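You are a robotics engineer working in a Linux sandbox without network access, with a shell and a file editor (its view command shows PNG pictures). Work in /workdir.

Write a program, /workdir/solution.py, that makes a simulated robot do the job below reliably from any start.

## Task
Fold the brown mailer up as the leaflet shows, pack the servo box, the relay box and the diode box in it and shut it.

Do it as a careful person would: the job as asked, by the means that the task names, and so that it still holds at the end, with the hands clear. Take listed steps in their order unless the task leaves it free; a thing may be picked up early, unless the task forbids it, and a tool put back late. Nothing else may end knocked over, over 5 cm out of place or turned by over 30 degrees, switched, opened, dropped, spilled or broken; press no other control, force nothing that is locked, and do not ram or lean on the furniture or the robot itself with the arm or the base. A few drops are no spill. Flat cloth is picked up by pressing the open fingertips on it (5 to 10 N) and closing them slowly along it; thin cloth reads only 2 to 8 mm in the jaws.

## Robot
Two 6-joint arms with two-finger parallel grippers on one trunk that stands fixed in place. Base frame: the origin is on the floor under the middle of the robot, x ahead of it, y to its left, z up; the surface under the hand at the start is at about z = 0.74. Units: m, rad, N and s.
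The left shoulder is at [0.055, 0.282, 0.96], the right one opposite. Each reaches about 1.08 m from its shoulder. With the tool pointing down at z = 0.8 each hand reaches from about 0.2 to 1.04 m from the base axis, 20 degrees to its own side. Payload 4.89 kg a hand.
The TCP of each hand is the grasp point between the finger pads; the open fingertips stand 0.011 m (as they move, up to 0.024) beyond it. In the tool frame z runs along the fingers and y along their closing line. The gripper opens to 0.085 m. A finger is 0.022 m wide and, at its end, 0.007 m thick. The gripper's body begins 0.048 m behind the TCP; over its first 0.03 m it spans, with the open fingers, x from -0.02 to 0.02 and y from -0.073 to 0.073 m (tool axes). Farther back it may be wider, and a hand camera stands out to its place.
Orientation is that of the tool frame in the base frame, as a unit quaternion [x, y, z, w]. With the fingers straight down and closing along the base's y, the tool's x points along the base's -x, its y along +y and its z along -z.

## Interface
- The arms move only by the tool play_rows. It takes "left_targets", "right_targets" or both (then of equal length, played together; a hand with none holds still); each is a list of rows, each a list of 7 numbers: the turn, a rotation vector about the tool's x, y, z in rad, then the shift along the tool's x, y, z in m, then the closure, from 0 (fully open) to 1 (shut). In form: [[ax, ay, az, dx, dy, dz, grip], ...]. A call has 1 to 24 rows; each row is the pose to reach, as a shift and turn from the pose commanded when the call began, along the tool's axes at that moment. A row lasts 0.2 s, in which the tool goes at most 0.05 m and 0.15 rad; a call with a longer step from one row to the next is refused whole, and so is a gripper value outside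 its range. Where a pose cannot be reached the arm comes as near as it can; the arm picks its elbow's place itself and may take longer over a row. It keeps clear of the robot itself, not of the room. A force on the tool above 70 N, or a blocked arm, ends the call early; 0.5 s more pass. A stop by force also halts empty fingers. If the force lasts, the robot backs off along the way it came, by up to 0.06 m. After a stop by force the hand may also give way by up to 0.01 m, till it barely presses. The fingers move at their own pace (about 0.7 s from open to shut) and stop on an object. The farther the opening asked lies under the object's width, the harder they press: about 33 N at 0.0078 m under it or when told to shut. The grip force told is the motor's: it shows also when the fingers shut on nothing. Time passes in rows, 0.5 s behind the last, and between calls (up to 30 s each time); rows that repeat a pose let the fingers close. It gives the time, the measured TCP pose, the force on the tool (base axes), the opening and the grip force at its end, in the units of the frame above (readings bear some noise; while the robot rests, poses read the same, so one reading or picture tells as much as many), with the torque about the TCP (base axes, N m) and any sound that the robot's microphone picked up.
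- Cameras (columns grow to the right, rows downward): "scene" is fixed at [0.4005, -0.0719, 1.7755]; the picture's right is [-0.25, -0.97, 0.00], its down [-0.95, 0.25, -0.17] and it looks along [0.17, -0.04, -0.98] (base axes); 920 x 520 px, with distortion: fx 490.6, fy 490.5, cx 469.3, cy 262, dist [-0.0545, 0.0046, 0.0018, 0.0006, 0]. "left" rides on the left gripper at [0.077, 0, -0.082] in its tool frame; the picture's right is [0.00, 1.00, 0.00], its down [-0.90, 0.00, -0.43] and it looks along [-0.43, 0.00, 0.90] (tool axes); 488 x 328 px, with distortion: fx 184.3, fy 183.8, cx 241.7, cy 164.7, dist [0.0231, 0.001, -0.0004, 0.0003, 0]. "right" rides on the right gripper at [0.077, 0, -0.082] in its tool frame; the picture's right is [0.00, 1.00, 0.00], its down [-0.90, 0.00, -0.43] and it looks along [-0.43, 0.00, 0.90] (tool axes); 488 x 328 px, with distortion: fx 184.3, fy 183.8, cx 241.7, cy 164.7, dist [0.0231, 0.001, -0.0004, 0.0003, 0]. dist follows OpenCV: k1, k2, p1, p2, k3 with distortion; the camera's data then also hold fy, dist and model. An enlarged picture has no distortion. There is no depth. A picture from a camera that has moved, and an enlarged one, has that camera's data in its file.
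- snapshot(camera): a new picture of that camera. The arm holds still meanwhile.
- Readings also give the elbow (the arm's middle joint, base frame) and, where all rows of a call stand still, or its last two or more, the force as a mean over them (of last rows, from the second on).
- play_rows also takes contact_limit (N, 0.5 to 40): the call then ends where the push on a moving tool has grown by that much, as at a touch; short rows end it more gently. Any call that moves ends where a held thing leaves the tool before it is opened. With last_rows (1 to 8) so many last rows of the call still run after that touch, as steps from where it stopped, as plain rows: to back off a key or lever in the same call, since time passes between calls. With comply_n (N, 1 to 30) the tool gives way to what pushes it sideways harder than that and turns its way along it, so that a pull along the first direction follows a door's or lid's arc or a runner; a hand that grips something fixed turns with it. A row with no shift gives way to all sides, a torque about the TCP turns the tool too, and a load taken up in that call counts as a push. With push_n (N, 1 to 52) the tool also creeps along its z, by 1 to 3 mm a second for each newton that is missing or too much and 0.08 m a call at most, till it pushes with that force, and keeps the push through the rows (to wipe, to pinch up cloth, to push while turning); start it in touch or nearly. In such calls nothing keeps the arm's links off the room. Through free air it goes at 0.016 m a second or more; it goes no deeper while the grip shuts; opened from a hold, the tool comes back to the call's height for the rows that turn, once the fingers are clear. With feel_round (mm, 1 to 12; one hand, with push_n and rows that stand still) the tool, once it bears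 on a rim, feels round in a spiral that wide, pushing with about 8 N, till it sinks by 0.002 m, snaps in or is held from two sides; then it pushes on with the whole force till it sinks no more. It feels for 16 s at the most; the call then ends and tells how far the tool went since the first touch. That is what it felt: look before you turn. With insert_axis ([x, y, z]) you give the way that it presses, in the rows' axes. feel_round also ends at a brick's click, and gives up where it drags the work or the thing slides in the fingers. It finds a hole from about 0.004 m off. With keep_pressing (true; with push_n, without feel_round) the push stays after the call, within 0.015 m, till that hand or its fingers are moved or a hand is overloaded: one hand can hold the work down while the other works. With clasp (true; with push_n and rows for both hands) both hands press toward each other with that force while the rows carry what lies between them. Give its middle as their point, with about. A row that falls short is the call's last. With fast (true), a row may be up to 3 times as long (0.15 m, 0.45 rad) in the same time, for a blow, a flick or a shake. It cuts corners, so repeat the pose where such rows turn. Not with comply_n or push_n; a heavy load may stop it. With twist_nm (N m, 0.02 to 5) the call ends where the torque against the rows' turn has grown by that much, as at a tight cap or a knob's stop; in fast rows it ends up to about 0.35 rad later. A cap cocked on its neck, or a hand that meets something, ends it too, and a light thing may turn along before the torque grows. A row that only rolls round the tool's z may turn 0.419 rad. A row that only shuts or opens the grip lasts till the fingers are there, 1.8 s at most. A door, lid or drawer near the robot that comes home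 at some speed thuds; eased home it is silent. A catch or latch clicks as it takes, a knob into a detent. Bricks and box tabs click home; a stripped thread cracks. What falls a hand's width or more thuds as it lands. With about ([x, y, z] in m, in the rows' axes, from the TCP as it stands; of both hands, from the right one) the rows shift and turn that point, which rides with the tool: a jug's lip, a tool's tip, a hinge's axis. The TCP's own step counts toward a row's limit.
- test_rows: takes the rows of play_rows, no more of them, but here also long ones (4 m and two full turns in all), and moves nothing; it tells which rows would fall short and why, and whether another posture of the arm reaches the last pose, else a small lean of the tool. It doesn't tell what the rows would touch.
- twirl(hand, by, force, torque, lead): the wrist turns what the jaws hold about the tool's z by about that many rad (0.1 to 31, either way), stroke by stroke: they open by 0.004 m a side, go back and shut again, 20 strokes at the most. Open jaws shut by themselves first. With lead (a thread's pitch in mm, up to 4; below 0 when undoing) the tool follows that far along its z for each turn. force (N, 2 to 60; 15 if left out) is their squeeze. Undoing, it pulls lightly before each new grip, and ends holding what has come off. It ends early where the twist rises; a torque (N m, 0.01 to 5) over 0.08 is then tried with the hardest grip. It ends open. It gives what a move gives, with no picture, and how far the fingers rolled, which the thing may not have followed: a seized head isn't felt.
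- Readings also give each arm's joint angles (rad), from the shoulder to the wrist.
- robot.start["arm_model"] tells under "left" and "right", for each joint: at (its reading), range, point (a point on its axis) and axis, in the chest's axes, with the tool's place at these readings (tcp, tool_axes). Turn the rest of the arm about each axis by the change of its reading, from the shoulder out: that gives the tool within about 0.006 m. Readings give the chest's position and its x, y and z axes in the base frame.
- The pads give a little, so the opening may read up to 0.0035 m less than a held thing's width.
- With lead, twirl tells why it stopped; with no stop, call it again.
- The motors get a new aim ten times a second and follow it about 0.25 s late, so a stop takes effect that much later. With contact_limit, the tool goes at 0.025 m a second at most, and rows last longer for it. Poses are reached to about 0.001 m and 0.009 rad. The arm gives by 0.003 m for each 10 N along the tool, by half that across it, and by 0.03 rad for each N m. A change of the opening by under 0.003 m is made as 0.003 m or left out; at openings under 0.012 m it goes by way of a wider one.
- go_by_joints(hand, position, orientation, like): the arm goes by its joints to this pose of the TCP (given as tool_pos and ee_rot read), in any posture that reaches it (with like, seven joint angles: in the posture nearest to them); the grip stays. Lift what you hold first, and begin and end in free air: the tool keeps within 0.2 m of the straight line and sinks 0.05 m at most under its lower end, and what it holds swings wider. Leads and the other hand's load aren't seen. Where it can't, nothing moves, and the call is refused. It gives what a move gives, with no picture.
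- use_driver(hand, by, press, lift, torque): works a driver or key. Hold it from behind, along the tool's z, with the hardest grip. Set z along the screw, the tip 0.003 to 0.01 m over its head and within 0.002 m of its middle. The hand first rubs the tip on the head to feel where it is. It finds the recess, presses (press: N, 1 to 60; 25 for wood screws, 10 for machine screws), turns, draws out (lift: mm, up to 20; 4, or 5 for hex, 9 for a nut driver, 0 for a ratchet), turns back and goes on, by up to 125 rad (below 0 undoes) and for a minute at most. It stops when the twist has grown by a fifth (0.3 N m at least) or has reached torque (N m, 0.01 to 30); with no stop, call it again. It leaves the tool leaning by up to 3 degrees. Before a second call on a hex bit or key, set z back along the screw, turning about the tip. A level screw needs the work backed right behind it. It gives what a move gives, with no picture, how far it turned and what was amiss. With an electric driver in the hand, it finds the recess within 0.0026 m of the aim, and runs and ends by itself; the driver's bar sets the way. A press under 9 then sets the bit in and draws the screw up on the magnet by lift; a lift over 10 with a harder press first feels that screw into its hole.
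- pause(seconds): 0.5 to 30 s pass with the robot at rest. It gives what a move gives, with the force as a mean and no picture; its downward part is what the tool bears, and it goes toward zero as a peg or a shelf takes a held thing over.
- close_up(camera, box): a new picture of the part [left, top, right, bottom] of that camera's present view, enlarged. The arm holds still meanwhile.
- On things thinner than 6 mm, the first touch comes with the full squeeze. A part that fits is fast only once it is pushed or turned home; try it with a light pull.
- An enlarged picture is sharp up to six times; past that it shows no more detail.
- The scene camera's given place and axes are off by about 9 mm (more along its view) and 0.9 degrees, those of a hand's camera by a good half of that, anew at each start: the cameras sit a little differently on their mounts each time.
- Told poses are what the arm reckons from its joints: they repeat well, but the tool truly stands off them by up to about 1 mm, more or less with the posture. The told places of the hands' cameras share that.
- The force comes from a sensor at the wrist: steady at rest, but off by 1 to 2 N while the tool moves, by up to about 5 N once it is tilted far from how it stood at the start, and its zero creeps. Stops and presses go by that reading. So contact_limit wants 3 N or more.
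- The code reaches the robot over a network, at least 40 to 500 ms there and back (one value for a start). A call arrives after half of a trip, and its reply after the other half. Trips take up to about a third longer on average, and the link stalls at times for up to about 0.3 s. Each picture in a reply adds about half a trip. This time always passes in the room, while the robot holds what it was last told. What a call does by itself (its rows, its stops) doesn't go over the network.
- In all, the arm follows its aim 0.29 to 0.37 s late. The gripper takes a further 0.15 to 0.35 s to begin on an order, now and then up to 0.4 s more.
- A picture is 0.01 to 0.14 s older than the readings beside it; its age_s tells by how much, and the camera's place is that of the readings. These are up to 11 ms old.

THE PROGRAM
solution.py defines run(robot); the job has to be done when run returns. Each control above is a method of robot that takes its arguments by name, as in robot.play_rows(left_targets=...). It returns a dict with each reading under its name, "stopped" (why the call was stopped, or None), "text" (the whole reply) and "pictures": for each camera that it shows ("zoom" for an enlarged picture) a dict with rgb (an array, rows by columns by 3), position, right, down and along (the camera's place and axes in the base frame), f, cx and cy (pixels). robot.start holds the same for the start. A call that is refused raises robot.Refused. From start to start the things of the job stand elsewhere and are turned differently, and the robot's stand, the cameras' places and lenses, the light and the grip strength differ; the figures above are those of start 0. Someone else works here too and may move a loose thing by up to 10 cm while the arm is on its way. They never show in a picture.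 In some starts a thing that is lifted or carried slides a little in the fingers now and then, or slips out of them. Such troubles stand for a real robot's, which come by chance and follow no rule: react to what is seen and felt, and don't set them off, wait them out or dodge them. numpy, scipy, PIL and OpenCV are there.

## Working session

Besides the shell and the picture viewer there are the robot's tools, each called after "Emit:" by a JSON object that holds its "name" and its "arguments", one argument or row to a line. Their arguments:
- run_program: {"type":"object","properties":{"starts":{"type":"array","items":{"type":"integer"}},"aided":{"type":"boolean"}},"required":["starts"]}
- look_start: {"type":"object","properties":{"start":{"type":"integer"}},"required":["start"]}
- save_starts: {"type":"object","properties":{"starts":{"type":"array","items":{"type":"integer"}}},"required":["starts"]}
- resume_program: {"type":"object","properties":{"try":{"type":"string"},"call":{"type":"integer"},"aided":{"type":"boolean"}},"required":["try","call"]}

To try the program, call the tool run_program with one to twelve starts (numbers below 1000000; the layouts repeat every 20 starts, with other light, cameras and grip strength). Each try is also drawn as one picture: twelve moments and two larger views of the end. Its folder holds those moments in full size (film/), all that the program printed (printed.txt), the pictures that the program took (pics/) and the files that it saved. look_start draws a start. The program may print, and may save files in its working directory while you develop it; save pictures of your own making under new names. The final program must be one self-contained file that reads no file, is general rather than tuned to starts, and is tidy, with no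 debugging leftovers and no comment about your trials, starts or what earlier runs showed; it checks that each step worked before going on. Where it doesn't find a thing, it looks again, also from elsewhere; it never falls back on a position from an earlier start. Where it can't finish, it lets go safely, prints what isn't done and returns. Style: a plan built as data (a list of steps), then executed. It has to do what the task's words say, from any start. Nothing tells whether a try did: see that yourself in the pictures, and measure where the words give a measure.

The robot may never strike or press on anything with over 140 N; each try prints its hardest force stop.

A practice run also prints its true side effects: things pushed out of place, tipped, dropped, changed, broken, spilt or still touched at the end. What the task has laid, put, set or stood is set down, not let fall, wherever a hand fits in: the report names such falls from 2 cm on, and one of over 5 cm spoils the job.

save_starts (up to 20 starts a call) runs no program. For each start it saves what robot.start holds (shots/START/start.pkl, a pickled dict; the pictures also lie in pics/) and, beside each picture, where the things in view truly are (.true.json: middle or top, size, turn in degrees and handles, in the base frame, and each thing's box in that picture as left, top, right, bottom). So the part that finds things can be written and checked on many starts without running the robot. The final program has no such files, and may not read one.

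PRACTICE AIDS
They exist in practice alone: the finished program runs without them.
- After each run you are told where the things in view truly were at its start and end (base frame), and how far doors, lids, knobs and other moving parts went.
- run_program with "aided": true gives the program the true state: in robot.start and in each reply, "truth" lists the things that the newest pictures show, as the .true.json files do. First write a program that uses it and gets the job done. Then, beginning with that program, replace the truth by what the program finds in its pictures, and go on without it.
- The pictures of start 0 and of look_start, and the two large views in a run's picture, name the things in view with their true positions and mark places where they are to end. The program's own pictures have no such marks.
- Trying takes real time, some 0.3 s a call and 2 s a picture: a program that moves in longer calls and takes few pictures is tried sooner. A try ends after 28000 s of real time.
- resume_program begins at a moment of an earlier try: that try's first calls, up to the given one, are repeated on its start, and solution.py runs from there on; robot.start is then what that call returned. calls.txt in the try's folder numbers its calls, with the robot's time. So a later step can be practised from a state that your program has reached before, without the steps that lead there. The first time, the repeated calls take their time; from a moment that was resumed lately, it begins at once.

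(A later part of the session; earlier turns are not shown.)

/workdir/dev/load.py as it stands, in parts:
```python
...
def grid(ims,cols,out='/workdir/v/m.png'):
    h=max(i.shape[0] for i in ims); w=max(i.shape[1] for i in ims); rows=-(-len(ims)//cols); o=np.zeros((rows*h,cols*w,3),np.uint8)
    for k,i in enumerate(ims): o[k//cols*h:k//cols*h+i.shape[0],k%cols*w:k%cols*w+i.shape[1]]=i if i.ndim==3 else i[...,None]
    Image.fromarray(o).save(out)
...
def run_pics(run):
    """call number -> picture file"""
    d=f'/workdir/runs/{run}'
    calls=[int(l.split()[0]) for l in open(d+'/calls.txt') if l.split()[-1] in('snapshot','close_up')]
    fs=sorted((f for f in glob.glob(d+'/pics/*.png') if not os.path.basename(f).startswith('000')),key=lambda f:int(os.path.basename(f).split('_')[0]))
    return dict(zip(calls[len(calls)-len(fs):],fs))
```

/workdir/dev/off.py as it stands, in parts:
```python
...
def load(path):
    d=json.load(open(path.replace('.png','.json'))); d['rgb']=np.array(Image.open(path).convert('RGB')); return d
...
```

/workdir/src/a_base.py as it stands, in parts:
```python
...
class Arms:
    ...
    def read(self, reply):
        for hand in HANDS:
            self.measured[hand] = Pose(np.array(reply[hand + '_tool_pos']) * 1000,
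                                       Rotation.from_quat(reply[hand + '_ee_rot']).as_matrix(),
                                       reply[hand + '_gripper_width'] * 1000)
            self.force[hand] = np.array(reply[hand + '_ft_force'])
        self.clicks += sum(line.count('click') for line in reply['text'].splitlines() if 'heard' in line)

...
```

```bash
cd /workdir && sed -n '/STEP 7/,/STEP 8/p' runs/040_start0/log.txt | cut -c1-135; sed -n '/STEP 8/,$p' runs/040_start0/log.txt | grep -E "STEP|TRY|LOOK|STOP|click" | sed -E 's/ l?\*? ?\[.*\] \[/ [/' | cut -c1-200
```

```text
STEP 7 call 83 t 127 raise the front wall
 TRY 1
     84 130 l* [14.4 25.8 11.6] w0.0 F[-0.8 -0.1 -1.7] r [164.1 -49.  170.3] w85.1 F[-0.5  0.4  0.2] 
     85 132 l* [15.  25.8  5. ] w0.0 F[-3.3 -7.7 26. ] r [163.9 -49.5 170.5] w85.1 F[-0.9  0.4  0.2] 
     86 133 r* [164.5 -49.7 169.8] w85.1 F[-1.6  0.4 -0.2] l [15.  25.8  5. ] w0.0 F[-3.  -7.1 25.1] 
  LOOK 89 look (448.0,0.6,-90.3)   | err -1.2,-0.5,0.1
     90 136 r* [  24.8 -131.4    5.6] w0.0 F[ 0.3 -0.4  1. ] l [15.4 25.1  5. ] w0.0 F[-2.7 -7.  25.1] 
     91 138 r* [  25.4 -130.5   -0.2] w0.0 F[ 0.6 -0.8  3.6] l [15.5 25.1  5. ] w0.0 F[-3.1 -6.8 25.5] 
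     92 139 r* [  25.9 -120.9    0.2] w0.0 F[  0.9 -12.9   7. ] l [15.6 26.6  5. ] w0.0 F[-2.3 -1.8 23.7] 
     93 143 r* [ 25.4 -88.5  49.4] w0.0 F[ 0.  -0.4 -0.2] l [15.5 27.8  5. ] w0.0 F[-2.3  1.  25.8] 
     94 145 r* [ 46.6 -41.7  43.4] w0.0 F[-0.3 -0.2 -0.2] l [15.6 27.8  5. ] w0.0 F[-2.5  1.  25.8] 
     95 148 r* [  47.1 -115.2   99.2] w0.0 F[ 0.3  0.2 -0.5] l [15.6 27.8  5. ] w0.0 F[-2.4  1.3 25.5] 
     96 150 r* [164.2 -49.6 170.5] w85.1 F[-1.2  0.7 -0.5] l [15.6 27.8  5. ] w0.0 F[-2.3  1.1 25.4] 
  LOOK 99 look (451.0,-0.0,-90.0) FW=4  | err -1.2,-0.5,0.1
 TRY 2
     100 154 r* [  25.5 -130.6    4.6] w0.0 F[0.6 0.2 0.8] l [15.2 24.7  5. ] w0.0 F[-1.8  0.8 25.8] 
     101 155 r* [  25.7 -130.7   -0.3] w0.0 F[ 0.9 -0.1  5. ] l [15.2 24.7  5. ] w0.0 F[-2.4  1.3 25.5] 
     102 156 r* [  25.6 -122.9   -0.1] w0.0 F[  1.1 -14.9   4.1] l [15.2 24.7  5. ] w0.0 F[-2.2  2.  24.7] 
     103 160 r* [ 25.6 -90.6  48.4] w0.0 F[-1.1 -4.   0. ] l [15.1 25.4  5. ] w0.0 F[-1.9  3.  24.7] 
     104 162 r* [ 46.1 -42.6  43.1] w0.0 F[-0.8 -3.1  2.4] l [15.2 25.4  5. ] w0.0 F[-1.7  3.  24.6] 
     105 165 r* [  46.9 -115.8   99.1] w0.0 F[ 0.4 -0.4 -0.8] l [15.2 25.4  5. ] w0.0 F[-1.9  2.7 24.8] 
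     106 167 r* [165.  -49.4 170.3] w85.1 F[-0.7  0.5 -0.3] l [15.2 25.4  5. ] w0.0 F[-2.3  2.5 25.1] 
  LOOK 109 look (451.8,-0.0,-89.8) FW=60  | err -1.2,-0.6,0.0
STEP 8 call 109 t 167 break the back crease
STEP 8 call 109 t 167 break the back crease
 TRY 1
  LOOK 116 look (450.1,0.4,-89.9) FW=59  | err -1.0,-0.7,0.1
  LOOK 125 look (452.0,-0.0,-90.0) FW=89 BW=18 tilt 1 | err -2.0,-0.6,0.1
  LOOK 133 look (451.0,0.2,-90.0) FW=60 BW=17  | err -1.2,-0.6,0.1
STEP 9 call 133 t 201 raise the back wall
 TRY 1
  LOOK 141 look (450.3,0.5,-90.3) FW=60 BW=63  | err -0.9,-0.1,0.1
STEP 10 call 141 t 220 set the back wall upright
 TRY 1
  LOOK 153 look (450.0,0.7,-90.4) FW=55 BW=90 LBE=-31  | err -0.7,-0.3,0.2 LBE+31
STEP 11 call 153 t 242 set the front wall upright
 TRY 1
  LOOK 166 look (455.0,1.9,-88.9) FW=92 BW=90 LFE=-36 LBE=-31 RFE=-36  | err -1.1,-0.3,0.1 LFE+36 RFE+36
STEP 12 call 166 t 262 fold the right back ear in
 TRY 1
  LOOK 174 look (454.0,1.9,-89.2) FW=92 BW=80 LFE=-36 LBE=-31 RFE=-36  | err -1.2,-0.2,0.1
STEP 13 call 174 t 279 fold the right front ear in
 TRY 1
  LOOK 181 look (453.6,1.8,-89.4) FW=84 BW=80 LFE=-36 LBE=-31 RFE=86 RBE?=82  | err -1.2,-0.1,0.2 RFE+29
STEP 14 call 181 t 293 fold the left back ear in
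 TRY 1
  LOOK 188 look (453.6,1.9,-89.5) FW=84 BW=80 LFE=-36 LBE?=-31 RFE=86 RBE=88  | err -1.2,-0.5,0.2 RBE-4
  LOOK 196 look (453.8,1.9,-89.4) FW=84 BW=78 LFE=-36 LBE?=-31 RFE=86 RBE=88  | err -0.8,-0.4,0.1
STEP 15 call 196 t 319 fold the left front ear in
 TRY 1
  LOOK 203 look (454.2,1.9,-89.5) FW=85 BW=78 LFE=86 LBE?=82 RFE=86 RBE=88  | err -0.8,-0.4,0.1 LFE-11
STEP 16 call 203 t 332 square the front and back walls
 TRY 1
  LOOK 213 look (458.7,1.1,-91.0) FW=92 BW=91 LFE=86 LBE?=82 RFE=86 RBE=88  | err -1.1,-0.5,0.3
STEP 17 call 213 t 352 roll the left side wall in
 TRY 1
     224 387 ['heard: click, click']
  LOOK 232 look (458.1,1.0,-90.5) FW=91 BW=89 LFE=90 LBE?=82 LOW=90 LWT=80 LIW=99 RFE=86 RBE=88  | err -1.1,-0.3,0.0 LFE-6 LWT+9
STEP 18 call 232 t 395 roll the right side wall in
 TRY 1
  LOOK 239 look (458.1,0.9,-90.5) FW=91 BW=89 LFE?=90 LBE?=82 LOW=90 LWT=81 LIW=99 RFE=86 RBE?=88  | err -1.2,0.0,0.1
     253 441 r* ['heard: click, click']
  LOOK 259 look (459.1,0.8,-90.5) FW=90 BW=89 LFE?=90 LBE?=82 LOW=90 LWT=81 LIW=98 RFE=90 RBE?=88 RWT=81  | err -0.6,-1.2,0.3 RWT-40
 TRY 2
  LOOK 280 look (460.0,0.0,-90.0) FW=90 BW=89 LFE?=90 LBE?=82 LOW=90 LWT=81 LIW=98 RFE=90 RBE?=88 RWT=81 RIW?=99  | err -0.6,-0.7,0.0 RWT-45
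 TRY 3
  LOOK 301 look (461.1,-0.5,-89.7) FW=90 BW=90 LFE?=90 LBE?=82 LOW=90 LWT=81 LIW=98 RFE=90 RBE?=88 RWT=82 RIW?=99  | err -0.6,-0.8,0.2 RWT-19
```

```bash
cd /workdir && sed -n '/STEP 16/,$p' runs/040_start16/log.txt | grep -E "STEP|TRY|LOOK|STOP|click|BOX|heard" | sed -E 's/ [lr]\*? \[.*\] \[/ [/' | cut -c1-210
```

```text
STEP 16 call 191 t 274 square the front and back walls
 TRY 1
  LOOK 201 look (429.0,-59.9,-90.0) FW=90 BW=89 LFE=85 LBE?=82 RFE=85 RBE=86  | err 0.2,-0.6,-0.3
STEP 17 call 201 t 292 roll the left side wall in
 TRY 1
  LOOK 220 look (428.3,-60.2,-89.8) FW=90 BW=88 LFE=85 LBE?=82 RFE=85 RBE=86  | err -0.3,-0.6,-0.0
 TRY 2
   STOP 230 stopped in row 5 (left hand): the held thing left the tool; the commanded pose is now the 
     234 366 ['heard: click, click']
  LOOK 240 look (427.8,-60.3,-89.6) FW=89 BW=88 LFE=90 LBE?=82 LOW=90 LWT=80 RFE=85 RBE=86  | err 0.2,-0.1,-0.1 LFE-6 LOW+11
STEP 18 call 240 t 371 roll the right side wall in
 TRY 1
  LOOK 247 look (427.9,-60.1,-89.5) FW=89 BW=88 LFE?=90 LBE=90 LOW=90 LWT=80 LIW=100 RFE=85 RBE?=86  | err -0.2,-0.7,-0.1 LBE-8
   STOP 259 stopped in row 2 (right hand): the held thing left the tool; the commanded pose is now the
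  LOOK 268 look (429.1,-61.0,-89.1) FW=89 BW=88 LFE?=90 LBE=90 LOW=90 LWT=80 LIW=100 RFE=90 RBE?=86 RWT=70  | err -0.2,-1.0,-0.1 LBE-4 RFE-5 RWT-30
 TRY 2
     283 458 ['heard: click, click']
  LOOK 289 look (429.2,-62.0,-89.0) FW=89 BW=89 LFE?=90 LBE=90 LOW=90 LWT=80 LIW=100 RFE=90 RBE?=86 ROW=90 RWT=80 RIW?=99  | err 0.5,-0.7,-0.1 LBE-4 RFE-4 RWT-93
STEP 19 call 289 t 463 crease the tuck flap
 TRY 1
   STOP 292 stopped in row 6 (left hand): the held thing left the tool; the commanded pose is now the 
  LOOK 298 look (449.0,-70.8,-86.2) FW=89 BW=90 TF=37 LFE?=90 LBE?=90 LOW=90 LWT=80 LIW=99 RFE=90 RBE?=86 ROW=90 RWT=80 RIW=99  | err 0.1,-0.2,0.2 TF-15 RFE-4
 TRY 2
  LOOK 305 look (449.0,-70.8,-86.2) FW=89 BW=90 TF=37 LFE?=90 LBE?=90 LOW=90 LWT=80 LIW=99 RFE=90 RBE?=86 ROW=90 RWT=80 RIW=99  | err -0.2,-0.8,0.1 RFE-5
  LOOK 313 look (449.2,-71.2,-85.9) FW=89 BW=89 LID=-22 TF?=37 LFE?=90 LBE?=90 LOW=90 LWT=80 LIW=99 RFE=90 RBE?=86 ROW=90 RWT=80 RIW?=99  | err 0.5,-1.1,0.1 RFE-4
STEP 20 call 313 t 504 pack the servo box
 TRY 1
  BOX 315 servo box True [ 402.9 -401.2   90. ] (36, 62, 21) 0.95 err [-2.1 -1.2  0. ] tilt 0
  BOX 317 servo box False [ 402.9 -401.2   90. ] (36, 62, 21) 0.95 err [-2.1 -1.2  0. ] tilt 0
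   STOP 325 stopped in row 1 (right hand): the force on the tool changed by as much as was asked; the 
STEP 21 call 334 t 535 pack the relay box
 TRY 1
  BOX 336 relay box True [ 398.1 -497.2   89.5] (36, 62, 21) 0.94 err [-0.9 -1.2 -0.5] tilt 0
  BOX 338 relay box False [ 398.1 -497.2   89.5] (36, 62, 21) 0.94 err [-0.9 -1.2 -0.5] tilt 0
   STOP 346 stopped in row 1 (right hand): the force on the tool changed by as much as was asked; the 
STEP 22 call 355 t 566 pack the diode box
 TRY 1
   STOP 356 stopped in row 9 (left hand): the held thing left the tool; the commanded pose is now the 
  BOX 358 diode box True [ 396.8 -608.8   90. ] (36, 62, 21) 0.95 err [-2.2 -0.8  0. ] tilt 0
  BOX 360 diode box True [ 396.7 -608.6   90. ] (36, 62, 21) 0.97 err [-2.3 -0.6  0. ] tilt 0
STEP 23 call 371 t 591 fold the right wing in
 TRY 1
  LOOK 383 look (452.0,-77.9,-85.5) FW=90 BW?=89 LID=-21 TF=49 LFE?=90 LBE?=90 LOW=90 LWT=80 LIW=99 RFE=90 RBE?=86 ROW=90 RWT=80 RIW?=99  | err -0.0,-0.6,0.0 RFE-5 RLW-6
 TRY 2
  LOOK 389 look (451.6,-78.0,-85.3) FW=90 BW=89 LID=-21 TF?=49 LFE?=90 LBE?=90 LOW=90 LWT=80 LIW=99 RFE=90 RBE?=86 ROW=90 RWT=80 RIW?=99  | err 0.4,-0.7,0.0 RFE-5
  LOOK 403 look (452.4,-79.2,-85.1) FW=90 BW=90 LID=-20 TF?=49 LFE?=90 LBE?=90 LOW=90 LWT=80 LIW=99 RFE=90 RBE?=86 ROW=90 RWT=80 RIW?=99 RLW=94  | err 0.2,-0.8,0.1 RFE-5
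STEP 24 call 403 t 641 fold the left wing in
 TRY 1
   STOP 406 stopped in row 2 (left hand): the held thing left the tool; the commanded pose is now the 
  LOOK 411 look (452.6,-79.2,-85.1) FW=90 BW=90 LID=-20 TF=49 LFE=90 LBE?=90 LOW=90 LWT=80 LIW?=99 RFE=90 RBE?=86 ROW=90 RWT=80 RIW=99 RLW=94  | err 0.4,-1.2,0.0 LFE-6 LWT+7
  LOOK 425 look (453.4,-78.2,-85.1) FW=90 BW=90 LID=-20 TF?=49 LFE=90 LBE?=90 LOW=90 LWT=80 LIW?=99 LLW=94 RFE?=90 RBE?=86 ROW=90 RWT=80 RIW=99 RLW=94  | err 0.7,-0.8,-0.2 LFE-5 LWT+6 LLW+10
STEP 25 call 425 t 684 shut the lid
 TRY 1
   STOP 429 stopped in row 9 (left hand): the held thing left the tool; the commanded pose is now the 
  LOOK 437 look (453.6,-77.2,-85.1) FW=90 BW=91 LID=90 TF=90 LFE=90 LBE?=90 LOW=90 LWT=80 LIW=99 LLW=94 RFE?=90 RBE?=86 ROW=90 RWT=80 RIW=99 RLW=94  | err 0.2,-0.7,-0.2 LID+28 TF+21 LFE-5 LWT+7 LIW+4
STEP 26 call 437 t 706 take the hands away
 TRY 1
   STOP 439 stopped in row 2 (right hand): the held thing left the tool; the commanded pose is now the
```

```bash
cd /workdir && sed -n '/STEP 17/,/STEP 20/p' runs/040_start16/log.txt | sed -E 's/^ +//; s/ +/ /g; s/\[ /[/g' | grep -v LOOK | cut -c1-120; grep -A12 "right wing in" runs/040_start16/log.txt | sed -E 's/^ +//; s/ +/ /g; s/\[ /[/g' | cut -c1-120 | head -9
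```

```text
STEP 17 call 201 t 292 roll the left side wall in
TRY 1
202 296 l* [-230.2 -7. 5.5] w0.0 F[0.4 0.3 0.8] r [144.1 0.5 6.5] w86.0 F[-0.5 1.1 24.2] 
203 297 l* [-229.2 -6.2 -0.1] w0.0 F[-1.2 -1.2 5.2] r [144.1 0.5 6.5] w86.0 F[-0.7 1.6 23.5] 
204 298 l* [-219.5 -6.2 0. ] w0.0 F[-5.2 -1.8 3.6] r [144.1 0.5 6.5] w86.0 F[-0.3 1.8 23.8] 
205 301 l* [-195.4 -6.1 68.8] w0.0 F[0.4 0.4 0.6] r [144.2 0.5 6.5] w86.0 F[-0.5 1.3 23.7] 
206 304 l* [-228.5 -6. 1.9] w0.0 F[0.7 0.4 0.7] r [144.2 0.5 6.5] w86.0 F[-0.6 1.5 23.5] 
207 309 l* [-162. -6.2 95.2] w0.0 F[0.2 0.2 0.5] r [144.3 0.5 6.5] w86.0 F[0.2 1.2 23.6] 
208 311 l* [-149.2 -5.6 105.4] w0.0 F[-0.2 0.5 0.2] r [144.3 0.5 6.5] w86.0 F[0. 1.2 24. ] 
209 316 l* [-48.9 -6.3 65.1] w0.0 F[0.8 0.4 0.8] r [144.3 0.4 6.5] w86.0 F[0.1 1.5 23.5] 
210 320 l* [-73.3 -6.6 27.6] w45.6 F[1.1 1.1 0.9] r [144.3 0.3 6.5] w86.0 F[0. 0.8 23.9] 
211 322 l* [-85.9 -6.2 21.7] w18.8 F[1.2 1. 0.8] r [144.3 0.3 6.5] w86.0 F[0.2 1. 24.1] 
212 323 l* [-86.7 -5.8 21.1] w14.8 F[1.4 1.2 1.3] r [144.3 0.3 6.5] w86.0 F[0.2 0.5 24. ] 
213 325 l* [-84.2 -5.9 20.7] w10.0 F[1.1 0.4 1.4] r [144.3 0.3 6.5] w86.0 F[-0.1 1. 23.1] 
214 326 l* [-84.6 -5.6 13.8] w10.0 F[1. 0.8 1.4] r [144.3 0.3 6.5] w86.0 F[0.2 1. 23.7] 
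215 328 l* [-86.3 -5.9 21.1] w31.2 F[0.7 1. 0.8] r [144.3 0.4 6.4] w86.0 F[0.3 0.7 24.3] 
216 329 l* [-86.6 -5.8 99. ] w31.2 F[0.8 0.6 0.5] r [144.3 0.4 6.4] w86.0 F[0.7 0.9 23.8] 
217 331 l* [-164.6 -49.6 170.3] w85.2 F[1. 0.5 -0.5] r [144.3 0.3 6.5] w86.0 F[0.4 0.5 24.5] 
TRY 2
221 334 l* [-229.9 -6.7 4.6] w0.0 F[0.6 0.7 0.8] r [143.9 0.5 6.5] w86.0 F[0.3 1. 23.2] 
222 335 l* [-228.6 -6.3 0.1] w0.0 F[1.4 0.3 3.5] r [143.9 0.5 6.5] w86.0 F[0.1 1. 23.7] 
223 336 l* [-219.5 -6.3 0. ] w0.0 F[-6.1 0. 4.4] r [143.9 0.5 6.5] w86.0 F[0.5 0.5 23.1] 
224 340 l* [-195.9 -6.5 70. ] w0.0 F[-2.2 -0.6 0.4] r [144. 0.5 6.5] w86.0 F[0.7 1.2 23.8] 
225 342 l* [-228.6 -6.5 2.6] w0.0 F[0.5 -0.1 1.1] r [144. 0.4 6.5] w86.0 F[0.4 0.7 24. ] 
226 348 l* [-162.9 -6.7 96.8] w0.0 F[-2.1 -0.4 0.6] r [144. 0.5 6.5] w86.0 F[0.6 0.9 23.5] 
227 349 l* [-149.9 -6.3 106.4] w0.0 F[-1.4 0.7 0.9] r [144. 0.5 6.5] w86.0 F[0.6 0.8 23.5] 
228 354 l* [-49.1 -6.4 67.3] w0.0 F[-0.4 0.7 2.6] r [144. 0.4 6.5] w86.0 F[0.8 0.7 23.7] 
229 358 l* [-73.3 -6.4 28.9] w45.2 F[2.5 1.2 1.4] r [144. 0.4 6.5] w86.0 F[0.2 1. 23.6] 
230 361 l* [-85.9 -6.6 22.5] w18.8 F[1.4 0.8 0.5] r [143.9 0.4 6.5] w86.0 F[0.7 0.5 23.3] 
STOP 230 stopped in row 5 (left hand): the held thing left the tool; the commanded pose is now the 
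231 362 l* [-85.8 -6. 21.9] w18.8 F[1. 0.8 0.6] r [143.9 0.4 6.5] w86.0 F[0.3 0.7 23.9] 
232 364 l* [-86.8 -6.1 21.9] w15.2 F[3.3 0.8 0.3] r [143.9 0.4 6.5] w86.0 F[0.6 0.3 24.1] 
233 365 l* [-85.8 -6. 22.9] w14.0 F[-4.8 1.6 3.7] r [144. 0.4 6.5] w86.0 F[1.1 0.5 23.7] 
234 366 l* [-85.9 -5.9 19.4] w14.8 F[-8.1 -0.1 13.2] r [144.1 0.4 6.4] w86.0 F[1.9 -0.4 24.8] ['heard: click, click']
235 368 l* [-86.4 -6. 22.1] w30.8 F[1.2 0.8 0. ] r [144.1 0.6 6.4] w86.0 F[1.4 -0. 25.6] 
236 369 l* [-86.8 -5.6 99.8] w30.8 F[1.1 0.7 0.8] r [144.1 0.6 6.4] w86.0 F[1.8 0.1 24.9] 
237 371 l* [-164. -50.1 170.3] w85.2 F[1.4 0.3 0.1] r [144. 0.6 6.4] w86.0 F[1.5 0.3 24.9] 
STEP 18 call 240 t 371 roll the right side wall in
TRY 1
241 374 l* [-94. -18.5 63.6] w43.6 F[1.3 0.8 0.1] r [143.9 0.6 6.3] w86.0 F[1.4 0.2 25.1] 
242 376 l* [-94.1 -17.5 55.5] w45.2 F[-0.8 -1.5 26.1] r [143.9 0.5 6.4] w86.0 F[1.8 0.5 25.2] 
243 377 r* [142.6 -1.3 58.4] w85.2 F[0.5 1.5 -0.2] l [-94.2 -17.7 55.3] w45.6 F[-0.3 -0.8 28.9] 
244 379 r* [164.5 -49.9 171.3] w85.2 F[0.6 1.2 -0.3] l [-94.3 -17.7 55.3] w46.0 F[-0.8 -1.5 29. ] 
248 382 r* [229.5 -5.9 4.8] w0.0 F[0.2 0.7 0.3] l [-94.3 -17.5 55.2] w46.0 F[-0.5 -1. 28.4] 
249 383 r* [228.5 -6.3 -0.1] w0.0 F[0.3 0.1 0.3] l [-94.3 -17.6 55.2] w46.0 F[-1.4 -1.4 29.5] 
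250 384 r* [228.6 -5.9 -0.2] w0.0 F[0.3 -0.7 8.7] l [-94.3 -17.6 55.2] w46.0 F[-0.3 -0.6 28.5] 
251 386 r* [220.5 -5.7 0. ] w0.0 F[6.6 0.5 0.8] l [-94.3 -17.6 55.2] w46.0 F[-0.9 -0.9 28.4] 
252 389 r* [195.9 -5.5 69.6] w0.0 F[3.4 0.1 0.9] l [-94.4 -17.6 55. ] w46.0 F[-1.3 -0.4 28.4] 
253 391 r* [229. -6. 2.5] w0.0 F[0.2 0.7 0.2] l [-94.4 -17.7 55. ] w46.4 F[-2.9 -0.5 29.2] 
254 397 r* [162.7 -5.2 96.4] w0.0 F[1.5 0.8 0.8] l [-94.4 -17.6 54.9] w46.4 F[-2.8 -0.7 29.3] 
255 398 r* [149.7 -5.6 106. ] w0.0 F[1.1 0.4 -0.4] l [-94.4 -17.6 54.9] w46.4 F[-3. -0.3 29.3] 
256 403 r* [48.9 -5.9 66.7] w0.0 F[0.8 1.7 1.9] l [-94.4 -17.6 54.9] w46.4 F[-2.6 -0.8 28.9] 
257 407 r* [73.3 -6. 28.6] w44.8 F[0.2 0.4 2.4] l [-94.4 -17.6 54.7] w46.0 F[-1. -0.5 29.3] 
258 410 r* [84.8 -5.3 25.6] w22.0 F[-3.6 -0.3 6. ] l [-94.5 -17.7 54.6] w46.0 F[-0.8 -0.3 28.9] 
259 412 r* [87. -5.3 23.5] w14.4 F[0.3 1.8 0.2] l [-94.6 -17.6 54.6] w46.4 F[-1. -0.6 29. ] 
STOP 259 stopped in row 2 (right hand): the held thing left the tool; the commanded pose is now the
260 413 r* [87.1 -5.3 23.3] w14.8 F[1.1 0.8 4.2] l [-94.5 -17.6 54.5] w46.0 F[-0.4 -0.4 28.5] 
261 415 r* [86.6 -5.4 23. ] w14.4 F[8.4 3.5 3.7] l [-94.7 -17.6 54.6] w46.4 F[-1.7 -0.5 28.9] 
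262 416 r* [86.9 -5.3 19.8] w15.6 F[10.4 0.8 15.6] l [-94.6 -17.7 54.6] w46.4 F[-1.4 -0.7 28.8] 
263 418 r* [86.4 -5.9 21.9] w30.8 F[-0.4 0.2 -0.1] l [-94.7 -17.6 54.6] w46.4 F[-1.3 -0.4 28.7] 
264 419 r* [86.9 -6.4 100. ] w30.8 F[0.3 0.8 -0.6] l [-94.7 -17.6 54.6] w46.4 F[-1.5 -0.3 28.8] 
265 421 r* [164.7 -49.2 169.4] w85.2 F[0.4 1.5 -0.9] l [-94.7 -17.6 54.6] w46.4 F[-0.9 -0.5 28.6] 
TRY 2
269 424 r* [230.3 -6.7 5.5] w0.0 F[0.1 0.3 0.3] l [-95.7 -18.2 54.4] w46.4 F[-0.9 -0.6 28.3] 
270 425 r* [229.3 -5.1 -0.1] w0.0 F[0.1 0.5 4. ] l [-96.2 -18. 53.5] w46.4 F[-2.7 -0.2 25.4] 
271 427 r* [218.8 -5.6 0. ] w0.0 F[0.3 0.3 0. ] l [-96.1 -17.9 53.3] w47.2 F[-2.9 -0.7 29. ] 
272 428 r* [216.6 -5.6 0. ] w0.0 F[1.4 -0.2 1.9] l [-96.1 -17.9 53.3] w47.2 F[-3.5 -0.2 28.7] 
273 428 r* [213.4 -5.8 0.2] w0.0 F[0.7 0.3 -0.3] l [-96.1 -17.9 53.3] w47.2 F[-3.1 -0.8 28.6] 
274 432 r* [188.9 -5.7 64.6] w0.0 F[0.2 0.3 -0.2] l [-95.9 -17.9 53.2] w46.8 F[-2.7 -0.8 28.9] 
275 435 r* [229.4 -5.8 2.5] w0.0 F[0. 0.2 0.5] l [-95.8 -17.9 53.2] w46.8 F[-2.3 -0.5 28.6] 
276 440 r* [162.8 -5.5 95.5] w0.0 F[0.4 0.4 -0.1] l [-95.7 -17.8 53.1] w46.8 F[-2.1 -0.8 28.3] 
277 442 r* [149.6 -4.9 105.6] w0.0 F[0.3 0.6 0.1] l [-95.7 -17.8 53.1] w46.8 F[-2. -0.2 28.4] 
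278 447 r* [48.8 -4.7 65.2] w0.0 F[0.3 0.5 0.1] l [-95.8 -17.9 53.1] w46.8 F[-1.8 -0.3 28. ] 
279 451 r* [73.4 -6. 27.8] w44.8 F[0.4 0.6 0. ] l [-95.7 -17.9 53. ] w46.8 F[-1.6 -0.1 27.4] 
280 452 r* [86.1 -4.8 23.5] w18.4 F[0.7 0.2 5. ] l [-95.6 -17.9 53. ] w47.2 F[-3. -0.4 28. ] 
281 454 r* [86.7 -4.7 23.4] w16.4 F[1. -0. 4.5] l [-95.6 -17.8 53. ] w47.2 F[-3.3 -0.2 28.1] 
282 456 r* [87.6 -4.7 23.1] w14.4 F[12.5 1.6 6.2] l [-95.8 -17.8 52.9] w47.2 F[-4.2 -0. 28.4] 
283 458 r* [87.5 -4.9 17.6] w14.4 F[13.2 0.3 11.4] l [-95.9 -17.8 52.9] w47.2 F[-4.6 0.1 27.8] ['heard: click, click']
284 460 r* [86.5 -5.4 21.5] w30.8 F[0.4 -0.1 -0.1] l [-95.8 -17.8 53. ] w47.2 F[-3.2 -0.3 28.8] 
285 461 r* [86.4 -5.4 99.6] w30.8 F[0.1 0.5 -0.5] l [-95.8 -17.8 52.9] w47.2 F[-3.8 0.1 28.7] 
286 463 r* [164.9 -49.5 169.8] w85.2 F[0.4 0.9 0.2] l [-95.7 -17.8 52.9] w47.2 F[-3. 0. 28.5] 
STEP 19 call 289 t 463 crease the tuck flap
TRY 1
290 467 r* [20.6 55.7 188. ] w60.0 F[0.4 0.7 0.4] l [-96.7 -17.6 52.9] w47.2 F[-2.5 -0.3 28.4] 
291 469 r* [20.1 55.5 183.8] w2.8 F[1.3 0.5 2.6] l [-96.7 -17.6 52.9] w47.2 F[-2.2 -0.1 28.6] 
292 471 r* [20.1 99.4 172.9] w3.2 F[2.3 0.2 3.6] l [-96.5 -19. 30.5] w42.8 F[-2.4 0.9 1.7] 
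STOP 292 stopped in row 6 (left hand): the held thing left the tool; the commanded pose is now the 
293 475 r* [20.8 88.6 171.8] w3.2 F[3.2 1.2 0.8] l [-96.8 -19.2 30.1] w45.2 F[-0.7 -0.1 -2. ] 
294 479 r* [149. 0.1 239.3] w60.4 F[0.4 0.1 0.2] l [-96.1 -18.7 30.9] w45.2 F[1.5 0.9 -0.3] 
295 481 r* [165.5 -49.8 170.3] w85.2 F[0.3 1.1 -0.1] l [-96.1 -18.8 30.9] w45.2 F[1.3 1.2 -0.1] 
TRY 2
299 482 l* [-105.5 -33.3 90.3] w45.2 F[1.2 1. -0.8] r [153.1 -77.6 170.1] w85.2 F[0.2 1.1 -0.2] 
300 484 l* [-93.2 -17.6 64.7] w45.2 F[1.5 1.1 -0.4] r [153.2 -77.4 170.1] w85.2 F[0.5 1.4 -0.5] 
301 486 l* [-93.6 -16.8 55.9] w45.6 F[-3. -1.6 25.7] r [152.7 -78.1 170.4] w85.2 F[0.3 1.5 -0.2] 
302 487 r* [165.3 -51.2 169.7] w85.2 F[0.4 1.1 -0.2] l [-93.5 -16.8 55.8] w46.0 F[-2.1 -1.8 29.7] 
306 491 r* [19.5 41.1 184.2] w60.0 F[0.6 0.6 0.1] l [-93.4 -16.7 55.8] w46.0 F[-1.6 -1.6 29.3] 
307 493 r* [20. 45. 179.1] w3.2 F[0.8 0.4 0.1] l [-93.4 -16.7 55.8] w46.0 F[-2.5 -1.4 29.7] 
308 498 r* [20.2 89.1 171.7] w3.2 F[-1. -1.1 -0.2] l [-94. -16.6 55. ] w46.4 F[-2.4 -1.5 30.1] 
309 502 r* [150.2 0.7 239.7] w60.4 F[-0.2 0.2 0. ] l [-94. -16.5 55. ] w46.4 F[-2.7 -1.3 29.9] 
310 504 r* [165.4 -49.6 170.3] w85.2 F[0.6 1.2 0.5] l [-94. -16.5 55. ] w46.4 F[-2.4 -0.9 29.5] 
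STEP 20 call 313 t 504 pack the servo box
STEP 23 call 371 t 591 fold the right wing in
TRY 1
372 593 l* [-92.3 -17.8 90.8] w42.8 F[1.1 0.7 -0.7] r [164.6 -50.5 170.1] w85.2 F[-0.1 1.3 0.1] 
373 594 l* [-93.1 -18.5 64.5] w42.4 F[0.9 1.2 -0.7] r [164.5 -50.3 170.1] w85.2 F[0.6 0.9 0.1] 
374 596 l* [-92.6 -18.3 41. ] w42.4 F[1.5 1.1 -0.1] r [164.4 -50.5 170.2] w85.2 F[0.4 1.1 0. ] 
375 597 l* [-93.3 -18.4 99.6] w42.8 F[1.4 0.9 -0.6] r [164.3 -50.4 170.2] w85.2 F[0.5 1.2 0. ] 
376 598 l* [-93.9 -18.5 101.2] w52.8 F[1. 0.9 -0.6] r [164.4 -50.5 170.2] w85.2 F[0.6 0.8 -0.1] 
377 599 l* [-94. -18.3 129.8] w52.8 F[1.1 0.7 -1. ] r [164.5 -50.5 170.2] w85.2 F[0.3 1.1 0. ] 
378 600 r* [164.5 -50.5 170.2] w85.2 F[0.3 1.1 -0.1] l [-93.9 -18.1 130. ] w52.8 F[1.3 0.6 -1.1] 
```

```bash
cd /workdir
python3 - <<'E'
exec(open('dev/load.py').read())
P=run_pics('040_start16'); ims=[]
for c in (220,268,313,403,437):
    ims+=[np.array(Image.open(P[c-2]).convert('RGB'))[130:376,290:656],np.array(Image.open(P[c-1]).convert('RGB')),np.array(Image.open(P[c]).convert('RGB'))]
    ims[-3]=cv2.resize(ims[-3],(488,328))
grid(ims,3)
E
```

```text
(no output)
```

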